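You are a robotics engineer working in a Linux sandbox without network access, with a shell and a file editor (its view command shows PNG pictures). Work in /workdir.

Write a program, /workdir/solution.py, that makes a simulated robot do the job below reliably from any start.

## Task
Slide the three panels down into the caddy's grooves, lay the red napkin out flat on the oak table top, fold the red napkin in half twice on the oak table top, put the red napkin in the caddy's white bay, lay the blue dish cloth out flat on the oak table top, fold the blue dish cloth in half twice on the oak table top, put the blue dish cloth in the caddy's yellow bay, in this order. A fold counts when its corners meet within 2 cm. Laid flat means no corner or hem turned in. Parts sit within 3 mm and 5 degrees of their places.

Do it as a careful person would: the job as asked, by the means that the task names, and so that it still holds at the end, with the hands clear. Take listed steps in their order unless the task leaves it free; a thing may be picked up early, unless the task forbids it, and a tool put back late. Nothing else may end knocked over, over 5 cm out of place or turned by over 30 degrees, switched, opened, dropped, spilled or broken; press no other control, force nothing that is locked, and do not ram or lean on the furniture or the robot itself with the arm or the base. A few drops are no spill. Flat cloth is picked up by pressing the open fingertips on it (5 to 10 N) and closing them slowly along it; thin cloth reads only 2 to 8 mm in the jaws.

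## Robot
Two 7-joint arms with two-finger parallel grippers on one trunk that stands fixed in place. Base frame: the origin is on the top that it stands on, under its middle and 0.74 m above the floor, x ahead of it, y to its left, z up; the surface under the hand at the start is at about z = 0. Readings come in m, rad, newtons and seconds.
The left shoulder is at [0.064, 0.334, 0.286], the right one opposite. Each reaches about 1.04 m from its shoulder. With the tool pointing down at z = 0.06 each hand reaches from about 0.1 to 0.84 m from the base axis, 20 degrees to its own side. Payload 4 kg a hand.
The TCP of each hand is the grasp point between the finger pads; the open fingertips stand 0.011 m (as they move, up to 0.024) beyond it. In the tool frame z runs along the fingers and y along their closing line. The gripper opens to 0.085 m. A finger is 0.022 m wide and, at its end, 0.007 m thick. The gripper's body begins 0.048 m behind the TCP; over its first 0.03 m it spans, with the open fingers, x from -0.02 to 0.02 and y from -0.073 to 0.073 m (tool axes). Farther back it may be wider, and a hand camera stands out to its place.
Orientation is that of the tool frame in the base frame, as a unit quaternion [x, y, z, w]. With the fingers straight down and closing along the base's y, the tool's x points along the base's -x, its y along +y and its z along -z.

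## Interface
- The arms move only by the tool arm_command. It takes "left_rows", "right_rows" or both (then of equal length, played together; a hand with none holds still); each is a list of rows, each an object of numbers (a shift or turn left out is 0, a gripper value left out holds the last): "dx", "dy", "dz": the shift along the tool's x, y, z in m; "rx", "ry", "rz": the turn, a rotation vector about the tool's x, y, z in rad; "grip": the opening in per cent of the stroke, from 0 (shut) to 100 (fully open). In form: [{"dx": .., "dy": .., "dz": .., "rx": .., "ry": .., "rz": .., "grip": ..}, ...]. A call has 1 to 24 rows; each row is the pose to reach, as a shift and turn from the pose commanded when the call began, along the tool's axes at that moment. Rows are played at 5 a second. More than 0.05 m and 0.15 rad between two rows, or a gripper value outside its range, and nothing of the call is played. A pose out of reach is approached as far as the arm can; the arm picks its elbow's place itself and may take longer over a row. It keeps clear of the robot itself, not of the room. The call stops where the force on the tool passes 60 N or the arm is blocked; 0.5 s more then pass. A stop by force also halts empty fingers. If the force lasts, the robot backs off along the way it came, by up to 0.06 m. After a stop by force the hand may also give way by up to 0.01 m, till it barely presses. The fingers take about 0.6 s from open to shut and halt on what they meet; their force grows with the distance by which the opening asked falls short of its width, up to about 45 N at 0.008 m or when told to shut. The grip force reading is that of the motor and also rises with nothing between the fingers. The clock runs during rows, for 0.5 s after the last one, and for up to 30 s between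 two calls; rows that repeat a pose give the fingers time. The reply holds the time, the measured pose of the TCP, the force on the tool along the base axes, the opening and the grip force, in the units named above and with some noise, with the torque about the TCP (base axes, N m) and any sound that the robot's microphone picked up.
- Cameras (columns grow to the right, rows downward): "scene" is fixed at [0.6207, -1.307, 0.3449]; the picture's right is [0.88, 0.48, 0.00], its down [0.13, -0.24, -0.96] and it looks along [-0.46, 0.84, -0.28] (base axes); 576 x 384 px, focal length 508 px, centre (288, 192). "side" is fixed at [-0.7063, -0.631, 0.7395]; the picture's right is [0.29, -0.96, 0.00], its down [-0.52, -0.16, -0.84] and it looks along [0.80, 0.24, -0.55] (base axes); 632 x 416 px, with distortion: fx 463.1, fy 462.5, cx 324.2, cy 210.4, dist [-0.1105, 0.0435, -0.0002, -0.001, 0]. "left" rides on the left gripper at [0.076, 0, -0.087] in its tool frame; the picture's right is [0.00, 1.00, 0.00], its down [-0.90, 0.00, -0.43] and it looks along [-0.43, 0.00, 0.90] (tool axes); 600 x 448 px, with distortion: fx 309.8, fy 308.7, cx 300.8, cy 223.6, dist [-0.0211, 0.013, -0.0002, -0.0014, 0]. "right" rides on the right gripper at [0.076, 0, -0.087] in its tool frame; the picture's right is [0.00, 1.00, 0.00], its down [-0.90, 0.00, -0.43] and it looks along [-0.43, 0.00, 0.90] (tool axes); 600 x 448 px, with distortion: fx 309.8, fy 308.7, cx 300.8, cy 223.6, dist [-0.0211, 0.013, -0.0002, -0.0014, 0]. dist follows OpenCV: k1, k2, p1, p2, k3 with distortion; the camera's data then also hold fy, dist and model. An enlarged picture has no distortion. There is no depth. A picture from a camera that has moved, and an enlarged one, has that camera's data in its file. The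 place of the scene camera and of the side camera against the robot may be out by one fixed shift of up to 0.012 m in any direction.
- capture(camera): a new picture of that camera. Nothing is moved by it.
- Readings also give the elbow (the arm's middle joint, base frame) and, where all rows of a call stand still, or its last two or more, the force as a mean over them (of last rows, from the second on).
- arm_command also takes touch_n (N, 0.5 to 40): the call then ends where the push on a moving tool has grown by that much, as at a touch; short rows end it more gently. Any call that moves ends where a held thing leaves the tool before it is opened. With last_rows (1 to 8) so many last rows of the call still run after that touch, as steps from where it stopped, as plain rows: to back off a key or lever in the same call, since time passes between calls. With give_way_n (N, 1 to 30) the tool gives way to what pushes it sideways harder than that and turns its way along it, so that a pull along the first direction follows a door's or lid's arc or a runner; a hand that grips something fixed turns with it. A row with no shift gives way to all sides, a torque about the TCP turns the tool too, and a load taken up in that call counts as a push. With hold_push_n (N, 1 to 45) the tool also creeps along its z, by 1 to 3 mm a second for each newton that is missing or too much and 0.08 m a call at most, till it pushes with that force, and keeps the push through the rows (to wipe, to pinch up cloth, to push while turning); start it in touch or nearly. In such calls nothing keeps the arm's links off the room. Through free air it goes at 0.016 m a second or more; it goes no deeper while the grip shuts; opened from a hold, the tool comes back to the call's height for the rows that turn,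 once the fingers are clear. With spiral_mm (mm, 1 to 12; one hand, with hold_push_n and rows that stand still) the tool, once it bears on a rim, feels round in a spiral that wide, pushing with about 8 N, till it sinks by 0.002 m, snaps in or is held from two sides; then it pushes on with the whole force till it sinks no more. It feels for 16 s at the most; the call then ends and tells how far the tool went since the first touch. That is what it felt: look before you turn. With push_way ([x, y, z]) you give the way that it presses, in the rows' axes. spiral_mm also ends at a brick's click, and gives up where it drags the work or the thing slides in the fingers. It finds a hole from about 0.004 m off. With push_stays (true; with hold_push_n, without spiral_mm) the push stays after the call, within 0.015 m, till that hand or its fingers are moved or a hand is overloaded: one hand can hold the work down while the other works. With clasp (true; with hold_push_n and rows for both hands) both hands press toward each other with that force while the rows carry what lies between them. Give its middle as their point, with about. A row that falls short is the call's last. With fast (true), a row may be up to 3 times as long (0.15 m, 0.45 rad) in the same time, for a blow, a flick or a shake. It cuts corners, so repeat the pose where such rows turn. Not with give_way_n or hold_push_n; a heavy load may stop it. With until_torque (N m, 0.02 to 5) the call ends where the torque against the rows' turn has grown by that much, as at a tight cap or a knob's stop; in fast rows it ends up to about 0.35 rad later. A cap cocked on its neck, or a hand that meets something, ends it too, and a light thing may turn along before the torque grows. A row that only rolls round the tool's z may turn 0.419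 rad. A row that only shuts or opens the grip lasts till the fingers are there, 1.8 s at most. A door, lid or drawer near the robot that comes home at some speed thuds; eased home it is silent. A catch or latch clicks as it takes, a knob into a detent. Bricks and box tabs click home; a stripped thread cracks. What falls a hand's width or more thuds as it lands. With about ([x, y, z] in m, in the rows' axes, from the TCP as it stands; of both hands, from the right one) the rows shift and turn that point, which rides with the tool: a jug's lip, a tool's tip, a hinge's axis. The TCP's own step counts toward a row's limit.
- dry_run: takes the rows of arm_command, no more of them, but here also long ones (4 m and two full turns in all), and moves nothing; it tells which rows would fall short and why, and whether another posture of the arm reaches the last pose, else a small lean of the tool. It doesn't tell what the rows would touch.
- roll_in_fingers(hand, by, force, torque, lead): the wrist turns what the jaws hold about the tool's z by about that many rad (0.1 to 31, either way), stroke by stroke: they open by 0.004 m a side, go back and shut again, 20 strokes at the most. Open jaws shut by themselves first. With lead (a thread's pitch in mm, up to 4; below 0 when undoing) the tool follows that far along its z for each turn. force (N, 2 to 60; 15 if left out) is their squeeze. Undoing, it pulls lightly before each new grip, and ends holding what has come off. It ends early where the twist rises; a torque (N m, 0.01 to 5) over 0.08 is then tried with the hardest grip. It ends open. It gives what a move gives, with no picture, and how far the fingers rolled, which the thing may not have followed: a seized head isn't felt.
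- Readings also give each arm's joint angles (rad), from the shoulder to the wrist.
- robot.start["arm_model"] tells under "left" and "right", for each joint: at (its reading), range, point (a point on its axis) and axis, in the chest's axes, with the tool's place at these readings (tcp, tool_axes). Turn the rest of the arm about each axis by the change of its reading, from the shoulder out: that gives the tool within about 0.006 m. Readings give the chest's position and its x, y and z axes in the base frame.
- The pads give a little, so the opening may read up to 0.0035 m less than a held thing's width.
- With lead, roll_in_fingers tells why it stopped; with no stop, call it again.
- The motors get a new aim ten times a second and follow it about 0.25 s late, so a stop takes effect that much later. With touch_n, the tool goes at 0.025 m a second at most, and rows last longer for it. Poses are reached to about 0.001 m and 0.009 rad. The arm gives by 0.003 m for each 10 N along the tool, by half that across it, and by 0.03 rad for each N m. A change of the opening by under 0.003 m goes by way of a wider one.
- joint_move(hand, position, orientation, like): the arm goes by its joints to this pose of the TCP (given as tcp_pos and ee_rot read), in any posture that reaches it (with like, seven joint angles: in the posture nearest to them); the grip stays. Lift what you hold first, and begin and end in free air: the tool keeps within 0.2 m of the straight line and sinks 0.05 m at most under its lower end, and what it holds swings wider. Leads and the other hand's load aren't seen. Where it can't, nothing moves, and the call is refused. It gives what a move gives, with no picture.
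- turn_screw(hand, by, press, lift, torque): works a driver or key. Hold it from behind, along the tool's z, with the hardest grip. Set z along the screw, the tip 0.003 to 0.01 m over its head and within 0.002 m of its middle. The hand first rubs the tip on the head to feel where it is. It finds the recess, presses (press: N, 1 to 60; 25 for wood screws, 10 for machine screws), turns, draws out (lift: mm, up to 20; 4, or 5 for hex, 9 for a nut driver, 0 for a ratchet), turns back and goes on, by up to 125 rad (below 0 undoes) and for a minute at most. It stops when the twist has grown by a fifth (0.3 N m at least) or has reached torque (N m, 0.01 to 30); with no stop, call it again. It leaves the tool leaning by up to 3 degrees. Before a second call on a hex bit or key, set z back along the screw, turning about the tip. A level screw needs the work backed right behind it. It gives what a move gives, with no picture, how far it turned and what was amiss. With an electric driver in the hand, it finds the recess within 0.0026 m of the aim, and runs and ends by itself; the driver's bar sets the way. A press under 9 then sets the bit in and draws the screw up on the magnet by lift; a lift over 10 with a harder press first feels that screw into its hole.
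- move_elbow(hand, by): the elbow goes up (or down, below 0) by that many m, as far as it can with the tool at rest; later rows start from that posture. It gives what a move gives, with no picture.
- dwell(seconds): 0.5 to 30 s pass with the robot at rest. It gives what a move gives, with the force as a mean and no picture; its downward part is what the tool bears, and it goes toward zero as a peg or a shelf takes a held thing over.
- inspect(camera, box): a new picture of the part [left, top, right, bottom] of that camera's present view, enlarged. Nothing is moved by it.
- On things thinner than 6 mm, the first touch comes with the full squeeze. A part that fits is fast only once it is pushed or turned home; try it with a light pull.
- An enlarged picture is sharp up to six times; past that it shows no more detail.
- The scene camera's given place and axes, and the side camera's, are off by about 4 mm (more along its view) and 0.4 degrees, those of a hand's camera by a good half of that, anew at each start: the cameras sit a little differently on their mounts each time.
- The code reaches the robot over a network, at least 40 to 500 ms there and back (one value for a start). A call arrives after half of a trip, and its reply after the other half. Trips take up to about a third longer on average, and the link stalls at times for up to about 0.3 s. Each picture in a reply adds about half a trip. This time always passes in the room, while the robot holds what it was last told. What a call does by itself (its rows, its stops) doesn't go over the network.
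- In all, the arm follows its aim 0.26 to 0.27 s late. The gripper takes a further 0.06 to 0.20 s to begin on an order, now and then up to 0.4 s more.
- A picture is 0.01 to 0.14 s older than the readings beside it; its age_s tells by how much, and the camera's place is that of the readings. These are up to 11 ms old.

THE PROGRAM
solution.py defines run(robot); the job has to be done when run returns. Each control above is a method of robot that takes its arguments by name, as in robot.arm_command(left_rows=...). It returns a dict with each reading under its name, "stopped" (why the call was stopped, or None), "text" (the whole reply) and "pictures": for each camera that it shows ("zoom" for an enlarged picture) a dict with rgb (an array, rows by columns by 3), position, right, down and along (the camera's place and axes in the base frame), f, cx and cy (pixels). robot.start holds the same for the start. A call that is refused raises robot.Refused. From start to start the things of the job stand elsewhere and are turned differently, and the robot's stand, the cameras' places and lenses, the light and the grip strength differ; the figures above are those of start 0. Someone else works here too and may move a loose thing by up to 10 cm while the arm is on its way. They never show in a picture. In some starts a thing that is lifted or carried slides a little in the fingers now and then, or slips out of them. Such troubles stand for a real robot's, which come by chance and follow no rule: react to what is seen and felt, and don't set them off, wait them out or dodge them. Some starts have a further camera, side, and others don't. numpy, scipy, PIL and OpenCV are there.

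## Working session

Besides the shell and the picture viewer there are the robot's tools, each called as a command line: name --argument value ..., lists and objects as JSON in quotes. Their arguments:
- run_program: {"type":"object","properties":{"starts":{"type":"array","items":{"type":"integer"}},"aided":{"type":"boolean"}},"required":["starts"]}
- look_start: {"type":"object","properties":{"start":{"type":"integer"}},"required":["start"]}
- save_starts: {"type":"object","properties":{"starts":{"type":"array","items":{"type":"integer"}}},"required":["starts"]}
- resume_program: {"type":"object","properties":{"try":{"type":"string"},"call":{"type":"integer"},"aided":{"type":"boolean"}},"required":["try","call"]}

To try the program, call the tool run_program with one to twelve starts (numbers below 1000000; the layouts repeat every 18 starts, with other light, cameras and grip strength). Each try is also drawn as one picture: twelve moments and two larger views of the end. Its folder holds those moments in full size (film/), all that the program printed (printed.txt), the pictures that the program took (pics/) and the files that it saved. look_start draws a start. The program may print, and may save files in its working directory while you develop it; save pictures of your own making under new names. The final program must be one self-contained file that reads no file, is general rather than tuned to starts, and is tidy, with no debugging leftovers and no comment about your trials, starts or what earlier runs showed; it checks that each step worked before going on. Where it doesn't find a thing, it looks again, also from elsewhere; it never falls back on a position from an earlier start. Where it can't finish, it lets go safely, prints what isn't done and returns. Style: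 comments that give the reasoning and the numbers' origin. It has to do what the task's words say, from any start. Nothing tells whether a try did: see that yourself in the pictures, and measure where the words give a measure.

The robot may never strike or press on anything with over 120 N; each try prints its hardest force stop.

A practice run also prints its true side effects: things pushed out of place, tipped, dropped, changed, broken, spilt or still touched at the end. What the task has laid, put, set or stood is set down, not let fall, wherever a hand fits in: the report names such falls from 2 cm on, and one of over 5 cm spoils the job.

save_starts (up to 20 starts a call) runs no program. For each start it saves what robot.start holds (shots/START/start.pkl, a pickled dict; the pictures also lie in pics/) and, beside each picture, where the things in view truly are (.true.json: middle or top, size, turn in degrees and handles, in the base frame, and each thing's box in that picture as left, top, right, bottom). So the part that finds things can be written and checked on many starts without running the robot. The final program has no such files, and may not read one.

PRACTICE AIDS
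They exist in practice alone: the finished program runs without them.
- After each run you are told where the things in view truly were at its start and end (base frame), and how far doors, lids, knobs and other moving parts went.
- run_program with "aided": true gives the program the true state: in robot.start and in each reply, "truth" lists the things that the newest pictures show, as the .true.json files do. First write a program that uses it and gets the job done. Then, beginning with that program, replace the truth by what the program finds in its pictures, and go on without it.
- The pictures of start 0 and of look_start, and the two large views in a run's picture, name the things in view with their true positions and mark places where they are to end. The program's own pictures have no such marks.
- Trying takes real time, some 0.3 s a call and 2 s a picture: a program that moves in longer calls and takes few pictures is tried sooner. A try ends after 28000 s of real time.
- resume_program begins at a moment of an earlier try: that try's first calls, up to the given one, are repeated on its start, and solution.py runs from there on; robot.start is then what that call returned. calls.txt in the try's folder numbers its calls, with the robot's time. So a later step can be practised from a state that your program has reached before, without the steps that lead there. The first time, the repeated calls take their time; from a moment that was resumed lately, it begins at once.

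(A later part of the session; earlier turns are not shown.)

run_program --starts '[0,1,2,3,4,5,6,7,8,9,10,12]'

```text
start 0: the program ran to its end; ended at 350 s after 132 calls; force stops 0; side effects: none; picture: runs/011_start0/film.png
truly, at the start (base frame, m): linen caddy middle [0.188, -0.547, 0.02], turned -83.0 degrees; caddy panel middle [0.091, -0.759, 0.043], turned -19.0 degrees; caddy panel middle [0.076, -0.802, 0.043], turned -19.0 degrees; caddy panel middle [0.061, -0.846, 0.043], turned -19.0 degrees; red napkin middle [0.369, 0.272, 0.014]; oak table top top [0.33, -0.28, 0.0], turned 90.0 degrees; caddy's white bay top [0.091, -0.56, 0.008], turned -83.0 degrees; blue dish cloth middle [0.403, -0.829, 0.019]; caddy's yellow bay top [0.285, -0.535, 0.008], turned -83.0 degrees
truly, at the end (base frame, m): linen caddy middle [0.188, -0.547, 0.02], turned -83.0 degrees; caddy panel middle [0.091, -0.759, 0.043], turned -19.0 degrees; caddy panel middle [0.076, -0.802, 0.043], turned -19.0 degrees; caddy panel middle [0.061, -0.846, 0.043], turned -19.0 degrees; red napkin middle [0.391, -0.001, 0.004]; oak table top top [0.33, -0.28, 0.0], turned 90.0 degrees; caddy's white bay top [0.091, -0.56, 0.008], turned -83.0 degrees; blue dish cloth middle [0.403, -0.829, 0.019]; caddy's yellow bay top [0.285, -0.535, 0.008], turned -83.0 degrees
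truly, parts that move: white praline box right side turns from 90 (shut) to 0 (open) degrees: 0 at the start, 0 to 0 on the way, 0 at the end; white praline box right front ear turns from 90 (shut) to 0 (open) degrees: -0 at the start, -0 to -0 on the way, -0 at the end; door lever turns from 0 (shut) to 40 (open) degrees: -0 at the start, -0 to -0 on the way, -0 at the end

start 1: the program ran to its end; ended at 356 s after 128 calls; force stops 0; side effects: none; picture: runs/011_start1/film.png
truly, at the start (base frame, m): linen caddy middle [0.19, -0.547, 0.02], turned -84.0 degrees; caddy panel middle [0.091, -0.776, 0.043], turned 9.0 degrees; caddy panel middle [0.098, -0.821, 0.043], turned 9.0 degrees; caddy panel middle [0.105, -0.867, 0.043], turned 9.0 degrees; red napkin middle [0.362, 0.302, 0.015]; oak table top top [0.33, -0.28, 0.0], turned 90.0 degrees; caddy's white bay top [0.093, -0.557, 0.008], turned -84.0 degrees; blue dish cloth middle [0.375, -0.843, 0.019]; caddy's yellow bay top [0.287, -0.537, 0.008], turned -84.0 degrees
truly, at the end (base frame, m): linen caddy middle [0.19, -0.547, 0.02], turned -84.0 degrees; caddy panel middle [0.091, -0.776, 0.043], turned 9.0 degrees; caddy panel middle [0.098, -0.821, 0.043], turned 9.0 degrees; caddy panel middle [0.105, -0.867, 0.043], turned 9.0 degrees; red napkin middle [0.413, 0.018, 0.003]; oak table top top [0.33, -0.28, 0.0], turned 90.0 degrees; caddy's white bay top [0.093, -0.557, 0.008], turned -84.0 degrees; blue dish cloth middle [0.375, -0.843, 0.019]; caddy's yellow bay top [0.287, -0.537, 0.008], turned -84.0 degrees
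EXC <run_path>.Trouble: a hand fell short

start 2: the program ran to its end; ended at 333 s after 125 calls; force stops 0; side effects: none; picture: runs/011_start2/film.png
truly, at the start (base frame, m): linen caddy middle [0.203, -0.557, 0.02], turned -81.0 degrees; caddy panel middle [0.105, -0.768, 0.043], turned -2.0 degrees; caddy panel middle [0.104, -0.814, 0.043], turned -2.0 degrees; caddy panel middle [0.102, -0.86, 0.043], turned -2.0 degrees; red napkin middle [0.389, 0.311, 0.014]; oak table top top [0.33, -0.28, 0.0], turned 90.0 degrees; caddy's white bay top [0.106, -0.572, 0.008], turned -81.0 degrees; blue dish cloth middle [0.337, -0.821, 0.017]; caddy's yellow bay top [0.299, -0.543, 0.008], turned -81.0 degrees; slotted stand middle [0.104, -0.814, 0.012], turned -92.0 degrees
truly, at the end (base frame, m): linen caddy middle [0.203, -0.557, 0.02], turned -81.0 degrees; caddy panel middle [0.105, -0.768, 0.043], turned -2.0 degrees; caddy panel middle [0.104, -0.814, 0.043], turned -2.0 degrees; caddy panel middle [0.102, -0.86, 0.043], turned -2.0 degrees; red napkin middle [0.616, 0.196, 0.012]; oak table top top [0.33, -0.28, 0.0], turned 90.0 degrees; caddy's white bay top [0.106, -0.572, 0.008], turned -81.0 degrees; blue dish cloth middle [0.337, -0.821, 0.017]; caddy's yellow bay top [0.299, -0.543, 0.008], turned -81.0 degrees
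truly, parts that move: white praline box front wall turns from 90 (shut) to 0 (open) degrees: -0 at the start, -0 to -0 on the way, -0 at the end; white praline box wall top turns from 90 (shut) to 0 (open) degrees: -0 at the start, -0 to -0 on the way, -0 at the end; white praline box inner wall turns from 90 (shut) to 0 (open) degrees: 0 at the start, 0 to 0 on the way, 0 at the end; white praline box right front ear turns from 90 (shut) to 0 (open) degrees: -0 at the start, -0 to -0 on the way, -0 at the end; white praline box right side turns from 90 (shut) to 0 (open) degrees: 0 at the start, 0 to 0 on the way, 0 at the end

start 3: the program ran to its end; ended at 359 s after 129 calls; force stops 0; side effects: none; picture: runs/011_start3/film.png
truly, at the start (base frame, m): linen caddy middle [0.165, -0.546, 0.02], turned -90.0 degrees; caddy panel middle [0.071, -0.73, 0.043], turned 18.0 degrees; caddy panel middle [0.085, -0.774, 0.043], turned 18.0 degrees; caddy panel middle [0.099, -0.818, 0.043], turned 18.0 degrees; red napkin middle [0.329, 0.259, 0.014]; oak table top top [0.33, -0.23, 0.0], turned 90.0 degrees; caddy's white bay top [0.068, -0.547, 0.008], turned -90.0 degrees; blue dish cloth middle [0.364, -0.823, 0.017]; caddy's yellow bay top [0.263, -0.546, 0.008], turned -90.0 degrees
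truly, at the end (base frame, m): linen caddy middle [0.165, -0.546, 0.02], turned -90.0 degrees; caddy panel middle [0.071, -0.73, 0.043], turned 18.0 degrees; caddy panel middle [0.085, -0.774, 0.043], turned 18.0 degrees; caddy panel middle [0.099, -0.818, 0.043], turned 18.0 degrees; red napkin middle [0.331, 0.255, 0.014]; oak table top top [0.33, -0.23, 0.0], turned 90.0 degrees; caddy's white bay top [0.068, -0.547, 0.008], turned -90.0 degrees; blue dish cloth middle [0.422, -0.088, 0.006]; caddy's yellow bay top [0.263, -0.546, 0.008], turned -90.0 degrees
truly, parts that move: door lever turns from 0 (shut) to 40 (open) degrees: -0 at the start, -0 to -0 on the way, -0 at the end; white praline box right side turns from 90 (shut) to 0 (open) degrees: 0 at the start, 0 to 0 on the way, 0 at the end; white praline box right front ear turns from 90 (shut) to 0 (open) degrees: -0 at the start, -0 to -0 on the way, -0 at the end; white praline box right back ear turns from 90 (shut) to 0 (open) degrees: 0 at the start, 0 to 0 on the way, 0 at the end

start 4: the program ran to its end; ended at 372 s after 150 calls; force stops 0; side effects: none; picture: runs/011_start4/film.png
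truly, at the start (base frame, m): linen caddy middle [0.175, -0.536, 0.02], turned -83.0 degrees; caddy panel middle [0.088, -0.745, 0.043], turned -21.0 degrees; caddy panel middle [0.071, -0.788, 0.043], turned -21.0 degrees; caddy panel middle [0.054, -0.831, 0.043], turned -21.0 degrees; red napkin middle [0.37, 0.282, 0.018]; oak table top top [0.33, -0.28, 0.0], turned 90.0 degrees; caddy's white bay top [0.078, -0.548, 0.008], turned -83.0 degrees; blue dish cloth middle [0.343, -0.813, 0.019]; caddy's yellow bay top [0.272, -0.523, 0.008], turned -83.0 degrees
truly, at the end (base frame, m): linen caddy middle [0.175, -0.536, 0.02], turned -83.0 degrees; caddy panel middle [0.088, -0.745, 0.043], turned -21.0 degrees; caddy panel middle [0.071, -0.788, 0.043], turned -21.0 degrees; caddy panel middle [0.054, -0.831, 0.043], turned -21.0 degrees; red napkin middle [0.405, 0.003, 0.007]; oak table top top [0.33, -0.28, 0.0], turned 90.0 degrees; caddy's white bay top [0.078, -0.548, 0.008], turned -83.0 degrees; blue dish cloth middle [0.343, -0.813, 0.019]; caddy's yellow bay top [0.272, -0.523, 0.008], turned -83.0 degrees
truly, parts that move: white praline box front wall turns from 90 (shut) to 0 (open) degrees: -0 at the start, -0 to -0 on the way, -0 at the end; white praline box inner wall turns from 90 (shut) to 0 (open) degrees: 0 at the start, 0 to 0 on the way, 0 at the end; white praline box wall top turns from 90 (shut) to 0 (open) degrees: -0 at the start, -0 to -0 on the way, -0 at the end; white praline box right front ear turns from 90 (shut) to 0 (open) degrees: -0 at the start, -0 to -0 on the way, -0 at the end; white praline box right side turns from 90 (shut) to 0 (open) degrees: 0 at the start, 0 to 0 on the way, 0 at the end; white praline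 box back wall turns from 90 (shut) to 0 (open) degrees: -0 at the start, -0 to -0 on the way, -0 at the end

start 5: the program ran to its end; ended at 107 s after 40 calls; force stops 1, the hardest at 60 N; side effects: linen napkin is still touched; picture: runs/011_start5/film.png
truly, at the start (base frame, m): linen caddy middle [0.187, -0.562, 0.02], turned -96.0 degrees; caddy panel middle [0.079, -0.748, 0.043], turned 7.0 degrees; caddy panel middle [0.084, -0.794, 0.043], turned 7.0 degrees; caddy panel middle [0.089, -0.84, 0.043], turned 7.0 degrees; red napkin middle [0.417, 0.29, 0.013]; oak table top top [0.33, -0.28, 0.0], turned 90.0 degrees; caddy's white bay top [0.09, -0.551, 0.008], turned -96.0 degrees; blue dish cloth middle [0.31, -0.805, 0.022]; caddy's yellow bay top [0.284, -0.573, 0.008], turned -96.0 degrees
truly, at the end (base frame, m): linen caddy middle [0.187, -0.562, 0.02], turned -96.0 degrees; caddy panel middle [0.079, -0.748, 0.043], turned 7.0 degrees; caddy panel middle [0.084, -0.794, 0.043], turned 7.0 degrees; caddy panel middle [0.089, -0.84, 0.043], turned 7.0 degrees; red napkin middle [0.424, -0.011, 0.002]; oak table top top [0.33, -0.28, 0.0], turned 90.0 degrees; caddy's white bay top [0.09, -0.551, 0.008], turned -96.0 degrees; blue dish cloth middle [0.31, -0.805, 0.022]; caddy's yellow bay top [0.284, -0.573, 0.008], turned -96.0 degrees
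EXC <run_path>.Trouble: no way past the other arm

start 6: the program ran to its end; ended at 350 s after 126 calls; force stops 0; side effects: none; picture: runs/011_start6/film.png
truly, at the start (base frame, m): linen caddy middle [0.198, -0.524, 0.02], turned -83.0 degrees; caddy panel middle [0.097, -0.75, 0.043], turned -6.0 degrees; caddy panel middle [0.092, -0.795, 0.043], turned -6.0 degrees; caddy panel middle [0.087, -0.841, 0.043], turned -6.0 degrees; red napkin middle [0.336, 0.238, 0.016]; oak table top top [0.33, -0.28, 0.0], turned 90.0 degrees; caddy's white bay top [0.102, -0.536, 0.008], turned -83.0 degrees; blue dish cloth middle [0.331, -0.828, 0.02]; caddy's yellow bay top [0.295, -0.512, 0.008], turned -83.0 degrees
truly, at the end (base frame, m): linen caddy middle [0.198, -0.524, 0.02], turned -83.0 degrees; caddy panel middle [0.097, -0.75, 0.043], turned -6.0 degrees; caddy panel middle [0.092, -0.795, 0.043], turned -6.0 degrees; caddy panel middle [0.087, -0.841, 0.043], turned -6.0 degrees; red napkin middle [0.57, -0.117, 0.011]; oak table top top [0.33, -0.28, 0.0], turned 90.0 degrees; caddy's white bay top [0.102, -0.536, 0.008], turned -83.0 degrees; blue dish cloth middle [0.331, -0.828, 0.02]; caddy's yellow bay top [0.295, -0.512, 0.008], turned -83.0 degrees
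truly, parts that move: white praline box front wall turns from 90 (shut) to 0 (open) degrees: -0 at the start, -0 to -0 on the way, -0 at the end; white praline box inner wall turns from 90 (shut) to 0 (open) degrees: 0 at the start, 0 to 0 on the way, 0 at the end; white praline box wall top turns from 90 (shut) to 0 (open) degrees: -0 at the start, -0 to -0 on the way, -0 at the end; white praline box right front ear turns from 90 (shut) to 0 (open) degrees: -0 at the start, -0 to -0 on the way, -0 at the end; white praline box back wall turns from 90 (shut) to 0 (open) degrees: -0 at the start, -0 to -0 on the way, -0 at the end; white praline box right side turns from 90 (shut) to 0 (open) degrees: 0 at the start, 0 to 0 on the way, 0 at the end

start 7: the program ran to its end; ended at 313 s after 125 calls; force stops 0; side effects: none; picture: runs/011_start7/film.png
truly, at the start (base frame, m): linen caddy middle [0.2, -0.545, 0.02], turned -90.0 degrees; caddy panel middle [0.069, -0.743, 0.043], turned 7.0 degrees; caddy panel middle [0.075, -0.789, 0.043], turned 7.0 degrees; caddy panel middle [0.081, -0.834, 0.043], turned 7.0 degrees; red napkin middle [0.372, 0.271, 0.013]; oak table top top [0.33, -0.28, 0.0], turned 90.0 degrees; caddy's white bay top [0.103, -0.544, 0.008], turned -90.0 degrees; blue dish cloth middle [0.347, -0.847, 0.022]; caddy's yellow bay top [0.298, -0.545, 0.008], turned -90.0 degrees
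truly, at the end (base frame, m): linen caddy middle [0.2, -0.545, 0.02], turned -90.0 degrees; caddy panel middle [0.069, -0.743, 0.043], turned 7.0 degrees; caddy panel middle [0.075, -0.789, 0.043], turned 7.0 degrees; caddy panel middle [0.081, -0.834, 0.043], turned 7.0 degrees; red napkin middle [0.372, 0.271, 0.013]; oak table top top [0.33, -0.28, 0.0], turned 90.0 degrees; caddy's white bay top [0.103, -0.544, 0.008], turned -90.0 degrees; blue dish cloth middle [0.424, 0.043, 0.015]; caddy's yellow bay top [0.298, -0.545, 0.008], turned -90.0 degrees
truly, parts that move: door lever turns from 0 (shut) to 40 (open) degrees: -0 at the start, -0 to -0 on the way, -0 at the end

start 8: the program ran to its end; ended at 350 s after 133 calls; force stops 0; side effects: none; picture: runs/011_start8/film.png
truly, at the start (base frame, m): linen caddy middle [0.185, -0.554, 0.02], turned -88.0 degrees; caddy panel middle [0.076, -0.759, 0.043], turned 9.0 degrees; caddy panel middle [0.083, -0.804, 0.043], turned 9.0 degrees; caddy panel middle [0.091, -0.85, 0.043], turned 9.0 degrees; red napkin middle [0.335, 0.287, 0.014]; oak table top top [0.33, -0.28, 0.0], turned 90.0 degrees; caddy's white bay top [0.088, -0.558, 0.008], turned -88.0 degrees; blue dish cloth middle [0.362, -0.831, 0.015]; caddy's yellow bay top [0.283, -0.55, 0.008], turned -88.0 degrees
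truly, at the end (base frame, m): linen caddy middle [0.185, -0.554, 0.02], turned -88.0 degrees; caddy panel middle [0.076, -0.759, 0.043], turned 9.0 degrees; caddy panel middle [0.083, -0.804, 0.043], turned 9.0 degrees; caddy panel middle [0.091, -0.85, 0.043], turned 9.0 degrees; red napkin middle [0.563, 0.083, 0.011]; oak table top top [0.33, -0.28, 0.0], turned 90.0 degrees; caddy's white bay top [0.088, -0.558, 0.008], turned -88.0 degrees; blue dish cloth middle [0.362, -0.831, 0.015]; caddy's yellow bay top [0.283, -0.55, 0.008], turned -88.0 degrees
truly, parts that move: white praline box front wall turns from 90 (shut) to 0 (open) degrees: -0 at the start, -0 to -0 on the way, -0 at the end; white praline box wall top turns from 90 (shut) to 0 (open) degrees: -0 at the start, -0 to -0 on the way, -0 at the end; white praline box inner wall turns from 90 (shut) to 0 (open) degrees: 0 at the start, 0 to 0 on the way, 0 at the end; white praline box right front ear turns from 90 (shut) to 0 (open) degrees: -0 at the start, -0 to -0 on the way, -0 at the end; white praline box right side turns from 90 (shut) to 0 (open) degrees: 0 at the start, 0 to 0 on the way, 0 at the end; door lever turns from 0 (shut) to 40 (open) degrees: -0 at the start, -0 to -0 on the way, -0 at the end

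start 9: the program ran to its end; ended at 354 s after 143 calls; force stops 0; side effects: none; picture: runs/011_start9/film.png
truly, at the start (base frame, m): linen caddy middle [0.173, -0.564, 0.02], turned -86.0 degrees; caddy panel middle [0.054, -0.779, 0.043], turned 1.0 degrees; caddy panel middle [0.055, -0.825, 0.043], turned 1.0 degrees; caddy panel middle [0.056, -0.871, 0.043], turned 1.0 degrees; red napkin middle [0.415, 0.24, 0.015]; oak table top top [0.33, -0.28, 0.0], turned 90.0 degrees; caddy's white bay top [0.076, -0.571, 0.008], turned -86.0 degrees; blue dish cloth middle [0.315, -0.845, 0.018]; caddy's yellow bay top [0.271, -0.558, 0.008], turned -86.0 degrees
truly, at the end (base frame, m): linen caddy middle [0.173, -0.564, 0.02], turned -86.0 degrees; caddy panel middle [0.054, -0.779, 0.043], turned 1.0 degrees; caddy panel middle [0.055, -0.825, 0.043], turned 1.0 degrees; caddy panel middle [0.056, -0.871, 0.043], turned 1.0 degrees; red napkin middle [0.4, -0.003, 0.007]; oak table top top [0.33, -0.28, 0.0], turned 90.0 degrees; caddy's white bay top [0.076, -0.571, 0.008], turned -86.0 degrees; blue dish cloth middle [0.315, -0.845, 0.018]; caddy's yellow bay top [0.271, -0.558, 0.008], turned -86.0 degrees

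start 10: the program ran to its end; ended at 323 s after 126 calls; force stops 0; side effects: none; picture: runs/011_start10/film.png
truly, at the start (base frame, m): linen caddy middle [0.192, -0.543, 0.02], turned -89.0 degrees; caddy panel middle [0.09, -0.777, 0.043], turned -13.0 degrees; caddy panel middle [0.08, -0.822, 0.043], turned -13.0 degrees; caddy panel middle [0.069, -0.867, 0.043], turned -13.0 degrees; red napkin middle [0.359, 0.245, 0.013]; oak table top top [0.33, -0.28, 0.0], turned 90.0 degrees; caddy's white bay top [0.095, -0.545, 0.008], turned -89.0 degrees; blue dish cloth middle [0.346, -0.815, 0.021]; caddy's yellow bay top [0.29, -0.542, 0.008], turned -89.0 degrees
truly, at the end (base frame, m): linen caddy middle [0.192, -0.543, 0.02], turned -89.0 degrees; caddy panel middle [0.09, -0.777, 0.043], turned -13.0 degrees; caddy panel middle [0.08, -0.822, 0.043], turned -13.0 degrees; caddy panel middle [0.069, -0.867, 0.043], turned -13.0 degrees; red napkin middle [0.297, 0.087, 0.007]; oak table top top [0.33, -0.28, 0.0], turned 90.0 degrees; caddy's white bay top [0.095, -0.545, 0.008], turned -89.0 degrees; blue dish cloth middle [0.346, -0.815, 0.021]; caddy's yellow bay top [0.29, -0.542, 0.008], turned -89.0 degrees
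truly, parts that move: white praline box right front ear turns from 90 (shut) to 0 (open) degrees: -0 at the start, -0 to -0 on the way, -0 at the end; white praline box front wall turns from 90 (shut) to 0 (open) degrees: -0 at the start, -0 to -0 on the way, -0 at the end; white praline box wall top turns from 90 (shut) to 0 (open) degrees: -0 at the start, -0 to -0 on the way, -0 at the end; white praline box right side turns from 90 (shut) to 0 (open) degrees: 0 at the start, 0 to 0 on the way, 0 at the end; white praline box inner wall turns from 90 (shut) to 0 (open) degrees: 0 at the start, 0 to 0 on the way, 0 at the end

start 12: the program ran to its end; ended at 331 s after 121 calls; force stops 0; side effects: none; picture: runs/011_start12/film.png
truly, at the start (base frame, m): linen caddy middle [0.197, -0.573, 0.02], turned -85.0 degrees; caddy panel middle [0.065, -0.765, 0.043], turned -4.0 degrees; caddy panel middle [0.062, -0.811, 0.043], turned -4.0 degrees; caddy panel middle [0.059, -0.856, 0.043], turned -4.0 degrees; red napkin middle [0.396, 0.182, 0.012]; oak table top top [0.33, -0.28, 0.0], turned 90.0 degrees; caddy's white bay top [0.1, -0.581, 0.008], turned -85.0 degrees; blue dish cloth middle [0.322, -0.874, 0.015]; caddy's yellow bay top [0.294, -0.565, 0.008], turned -85.0 degrees
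truly, at the end (base frame, m): linen caddy middle [0.197, -0.573, 0.02], turned -85.0 degrees; caddy panel middle [0.065, -0.765, 0.043], turned -4.0 degrees; caddy panel middle [0.062, -0.811, 0.043], turned -4.0 degrees; caddy panel middle [0.059, -0.856, 0.043], turned -4.0 degrees; red napkin middle [0.455, -0.041, 0.007]; oak table top top [0.33, -0.28, 0.0], turned 90.0 degrees; caddy's white bay top [0.1, -0.581, 0.008], turned -85.0 degrees; blue dish cloth middle [0.322, -0.874, 0.015]; caddy's yellow bay top [0.294, -0.565, 0.008], turned -85.0 degrees
truly, parts that move: white praline box back wall turns from 90 (shut) to 0 (open) degrees: -0 at the start, -0 to -0 on the way, -0 at the end; white praline box front wall turns from 90 (shut) to 0 (open) degrees: -0 at the start, -0 to -0 on the way, -0 at the end; white praline box inner wall turns from 90 (shut) to 0 (open) degrees: 0 at the start, 0 to 0 on the way, 0 at the end; white praline box wall top turns from 90 (shut) to 0 (open) degrees: -0 at the start, -0 to -0 on the way, -0 at the end; white praline box right side turns from 90 (shut) to 0 (open) degrees: 0 at the start, 0 to 0 on the way, 0 at the end; white praline box right front ear turns from 90 (shut) to 0 (open) degrees: -0 at the start, -0 to -0 on the way, -0 at the end
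```

```bash
cd /workdir; ls; wc -l src/*.py dev/*.py
```

```text
dev
pics
runs
shots
solution.py
src
start0
   261 src/a_core.py
   173 src/b_see.py
   207 src/d_cloth.py
   126 dev/base0.py
    19 dev/build.py
   253 dev/cloth0.py
    27 dev/exp1.py
    64 dev/exp2.py
    29 dev/exp3.py
    15 dev/exp4.py
   104 dev/exp5.py
   120 dev/exp6.py
   131 dev/exp7.py
   105 dev/exp8.py
   129 dev/exp9.py
    13 dev/grid.py
    48 dev/hooks.py
    14 dev/lib.py
    41 dev/mock.py
    17 dev/sheet.py
    14 dev/t1.py
    13 dev/t10.py
    10 dev/t2.py
     9 dev/t3.py
    14 dev/t4.py
    17 dev/t5.py
    13 dev/t6.py
    16 dev/t7.py
     7 dev/t8.py
    13 dev/t9.py
  2022 total
```

```bash
cd /workdir; cat src/a_core.py
```

```text
import cv2
import numpy as np
from scipy.optimize import least_squares
from scipy.spatial.transform import Rotation

# ---------------------------------------------------------------------------------------------
# Geometry. Metres, radians and newtons, in the base frame.
# ---------------------------------------------------------------------------------------------

HANDS = ('left', 'right')
OTHER = {'left': 'right', 'right': 'left'}
SIDE = {'left': 1, 'right': -1}
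BASE = {'left': np.array([0.06, 0.33]), 'right': np.array([0.06, -0.33])}    # the arms' first axes
SHOULDER_Z, UPPER_ARM, FOREARM, HAND = 0.286, 0.42, 0.314, 0.31              # from the arm model
CAMERA = np.array([0.076, 0.0, -0.087])      # the hand camera in the tool frame
TIP = 0.025                                  # TCP height at which half-shut fingertips touch the table
STROKE = 0.085
EMPTY = 0.0005                               # shut jaws read up to 0.3 mm, one layer of cloth 0.7 mm
WALL_X = 0.70                                # a wall stands behind the table's far edge
CRUISE = 0.17                                # TCP height that clears everything on the table
UPRIGHT = np.zeros(2)


class Trouble(Exception):
    """A move did not go as planned; the step that asked for it lets go and looks again."""


class GiveUp(Exception):
    """A step has used up its attempts."""


def unit(v):
    v = np.asarray(v, float)
    return v / (np.linalg.norm(v) + 1e-12)


def norm(v):
    return float(np.linalg.norm(v))


def perp(v):
    return np.array([-v[1], v[0]])


def heading(v):
    return float(np.arctan2(v[1], v[0]))


def direction(angle):
    return np.array([np.cos(angle), np.sin(angle)])


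def wrap(angle, period=2 * np.pi):
    return (angle + period / 2) % period - period / 2


def turned(v, angle):
    return np.cos(angle) * np.asarray(v) + np.sin(angle) * perp(v)


def at(xy, z):
    return np.array([xy[0], xy[1], z], float)


class Pose:
    """A hand's pose: TCP, yaw, lean and jaw opening (None holds the last one).

    At yaw 0 the jaws close along y and the camera is on the -x side. The lean is a level vector
    that points the way the wrist is tipped; its length is the angle from the vertical."""

    def __init__(self, p, yaw, lean=UPRIGHT, gap=None):
        self.p, self.yaw, self.lean, self.gap = np.array(p, float), yaw, np.array(lean, float), gap

    @property
    def R(self):
        tip = Rotation.from_rotvec(at(perp(self.lean), 0)) * Rotation.from_rotvec([0, 0, self.yaw])
        return tip.as_matrix() @ np.diag([-1.0, 1.0, -1.0])

    def but(self, xy=None, z=None, shift=(0, 0), rise=0.0, **changes):
        p = at(self.p if xy is None else xy, self.p[2] if z is None else z) + at(shift, rise)
        return Pose(**{'p': p, 'yaw': self.yaw, 'lean': self.lean, 'gap': self.gap, **changes})

    def toward(self, other, f):
        return Pose(self.p + f * (other.p - self.p), self.yaw + f * (other.yaw - self.yaw),
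                    self.lean + f * (other.lean - self.lean), other.gap)


def wrist(pose):
    return pose.p - HAND * pose.R[:, 2]


def yaw_range(hand, pose):
    """The last joint has one turn of travel, which ends where the camera faces the arm's base."""
    bearing = heading(wrist(pose)[:2] - BASE[hand])
    return bearing + 0.17, bearing + 2 * np.pi - 0.17


def reachable(hand, pose):
    """The elbow's range keeps the wrist 0.25 to 0.72 m from the shoulder; 1 cm is kept in hand."""
    low, high = yaw_range(hand, pose)
    far = max(wrist(pose)[0] + 0.06, (pose.p + pose.R @ CAMERA)[0] + 0.04)
    span = norm(wrist(pose) - at(BASE[hand], SHOULDER_Z))
    return 0.26 < span < 0.71 and low <= pose.yaw <= high and far < WALL_X


def yaws_for(hand, xy, closing, lean=UPRIGHT, z=TIP):
    """The yaws at which the hand can stand at xy with its jaws closing along the given line."""
    yaws = heading(closing) + np.pi / 2 + np.pi * np.arange(-3, 4)
    return [yaw for yaw in yaws if reachable(hand, Pose(at(xy, z), yaw, lean))]


# Spheres (x, y, z, radius; tool frame) round fingers, knuckles, wrist and camera housing.
HAND_BALLS = np.array([
    [0, 0.03, -0.005, 0.02], [0, -0.03, -0.005, 0.02], [0, 0.047, -0.06, 0.027], [0, -0.047, -0.06, 0.027],
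    [0, 0, -0.1, 0.045], [0, 0, -0.15, 0.047], [0, 0, -0.2, 0.047], [0, 0, -0.25, 0.047], [0, 0, -0.31, 0.06],
    [0.078, 0, -0.095, 0.04], [0.055, 0.028, -0.165, 0.027], [0.055, -0.028, -0.165, 0.027]])


def arm_balls(hand, pose):
    """Spheres along a whole arm, with the elbow up as the arm carries it."""
    shoulder, w = at(BASE[hand], SHOULDER_Z), wrist(pose)
    span, u = norm(w - shoulder), unit(w - shoulder)
    along = np.clip((UPPER_ARM ** 2 - FOREARM ** 2 + span ** 2) / (2 * span), -UPPER_ARM, UPPER_ARM)
    elbow = shoulder + along * u + np.sqrt(UPPER_ARM ** 2 - along ** 2) * unit([0, 0, 1] - u[2] * u)
    t = np.linspace(0, 1, 7)[1:, None]
    centres = np.vstack([pose.p + HAND_BALLS[:, :3] @ pose.R.T, w + (elbow - w) * t, elbow + (shoulder - elbow) * t])
    return centres, np.r_[HAND_BALLS[:, 3], [0.048] * 12]


def clearance(poses):
    """The least distance between the two arms. The robot's own guard leaves out the hand cameras."""
    (a, ra), (b, rb) = (arm_balls(hand, poses[hand]) for hand in HANDS)
    return (np.linalg.norm(a[:, None] - b[None], axis=2) - ra[:, None] - rb[None]).min()


# ---------------------------------------------------------------------------------------------
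# Moving the arms
# ---------------------------------------------------------------------------------------------

PARKED = {'left': Pose([0.38, 0.38, 0.3], 1.25 * np.pi, gap=STROKE),
          'right': Pose([0.40, -0.38, 0.3], 0.75 * np.pi, gap=STROKE)}


class Arms:
    """Turns waypoints in the base frame into arm_command rows and keeps the latest readings."""

    def __init__(self, robot):
        self.robot, self.reading = robot, robot.start

    def call(self, control, **arguments):
        try:
            reply = getattr(self.robot, control)(**arguments)
        except self.robot.Refused as refusal:
            raise Trouble('%s refused: %s' % (control, refusal))
        if 'left_tcp_pos' in reply:
            self.reading = reply
        dev_call(self, control, reply)  #DEV
        return reply

    def width(self, hand):
        return self.reading[hand + '_gripper_width']

    def force(self, hand):
        return np.array(self.reading.get(hand + '_mean force', self.reading[hand + '_ft_force']), float)

    def frame(self, hand):
        return np.array(self.reading[hand + '_tcp_pos'], float), Rotation.from_quat(self.reading[hand + '_ee_rot']).as_matrix()

    def pose(self, hand):
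        p, R = self.frame(hand)
        pose = Pose(p, 0.0, unit(-R[:2, 2]) * np.arccos(np.clip(-R[2, 2], -1, 1)))
        yaw = -Rotation.from_matrix(pose.R.T @ R).as_rotvec()[2]
        # The last joint's reading tells which of the yaws a full turn apart this one is.
        rough = heading(wrist(pose)[:2] - BASE[hand]) + np.pi - SIDE[hand] * self.reading[hand + '_joint angles'][6]
        return pose.but(yaw=rough + wrap(yaw - rough))

    def poses(self):
        return {hand: self.pose(hand) for hand in HANDS}

    @staticmethod
    def rows_between(start, ways, step):
        """Cuts waypoints (a pose or a list for each hand) into rows within the 0.05 m, 0.15 rad limit."""
        ways = {hand: way if isinstance(way, list) else [way] for hand, way in ways.items()}
        rows, now = [], start
        for k in range(max(map(len, ways.values()))):
            goal = {hand: way[min(k, len(way) - 1)] for hand, way in ways.items()}
            count = max(max(norm(g.p - now[h].p) / step, np.hypot(g.yaw - now[h].yaw, norm(g.lean - now[h].lean)) / 0.13)
                        for h, g in goal.items())
            count = max(1, int(np.ceil(count)))
            rows += [{h: now[h].toward(g, i / count) for h, g in goal.items()} for i in range(1, count + 1)]
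            now = goal
        return rows

    @staticmethod
    def keeps_apart(start, rows, room):
        """True if the arms stay that far apart, or at least come no nearer than they start."""
        room = min(room, clearance(start) - 0.003)
        return all(clearance({**start, **row}) >= room for row in rows)

    def move(self, ways, step=0.04, **options):
        """Plays the waypoints at `step` metres a row (5 rows a second). Returns True if a touch ended it."""
        rows = self.rows_between(self.poses(), ways, step)
        if not self.keeps_apart(self.poses(), rows, 0.005):
            raise Trouble('the arms would meet')
        while rows:
            part = rows[:int(np.ceil(len(rows) / np.ceil(len(rows) / 24)))]
            holding = [hand for hand in HANDS if EMPTY < self.width(hand) < 0.03]
            commands = {hand + '_rows': [self.row(hand, row[hand]) for row in part] for hand in ways}
            stopped = self.call('arm_command', **commands, **options)['stopped']
            off = [max(norm(self.pose(hand).p - row[hand].p) for hand in ways) for row in part]
            if stopped and 'as much as was asked' in stopped:
                return True
            if stopped and 'left the tool' in stopped and all(self.width(hand) > EMPTY for hand in holding):
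                rows = rows[int(np.argmin(off)) + 1:]    # a loop of cloth has only slid down to one layer
            elif stopped or (off[-1] > 0.015 and 'hold_push_n' not in options):
                raise Trouble(stopped or 'a hand fell short')
            else:
                rows = rows[len(part):]
        return False

    def row(self, hand, pose):
        p, R = self.frame(hand)
        values = np.r_[R.T @ (pose.p - p), Rotation.from_matrix(R.T @ pose.R).as_rotvec()]
        row = dict(zip(('dx', 'dy', 'dz', 'rx', 'ry', 'rz'), map(float, values)))
        if pose.gap is not None:
            row['grip'] = float(np.clip(100 * pose.gap / STROKE, 0, 100))
        return row

    def travel(self, goals):
        """Takes the hands up, across and to their goals, in the first order that keeps the arms apart."""
        now = self.poses()
        up = {h: now[h].but(z=max(now[h].p[2], CRUISE)) for h in HANDS}
        over = {h: g.but(z=max(g.p[2], CRUISE)) for h, g in goals.items()}
        over = {**up, **over}
        aside = {h: PARKED[h].but(yaw=up[h].yaw, gap=None) for h in HANDS}
        swung = {h: PARKED[h].but(yaw=over[h].yaw, gap=None) for h in HANDS}
        plans = [[over]]
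        for first in HANDS:
            second = OTHER[first]
            plans.append([{first: over[first], second: up[second]}, over])
            plans.append([{first: up[first], second: aside[second]}, {first: over[first], second: swung[second]}, over])
        plans += [[aside, swung, {first: over[first], OTHER[first]: swung[OTHER[first]]}, over] for first in HANDS]
        ends = [{**over, **goals}] if any(g.p[2] < CRUISE for g in goals.values()) else []
        lift = [up] if any(now[h].p[2] < CRUISE - 0.005 for h in HANDS) else []
        room = min(0.03, clearance({**over, **goals}) - 0.003)
        options = []
        for plan in plans:
            ways = {h: [stage[h] for stage in lift + plan + ends] for h in HANDS}
            rows = self.rows_between(now, ways, 0.045)
            if self.keeps_apart(now, rows, room):
                options.append((len(rows), ways))
                if plan is plans[0]:
                    break
        if not options:
            raise Trouble('no way past the other arm')
        self.move(min(options, key=lambda option: option[0])[1], step=0.045)

    def picture(self, camera, box=None):
        if box is None:
            return self.call('capture', camera=camera)['pictures'][camera]
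        return self.call('inspect', camera=camera, box=[int(v) for v in box])['pictures']['zoom']
```

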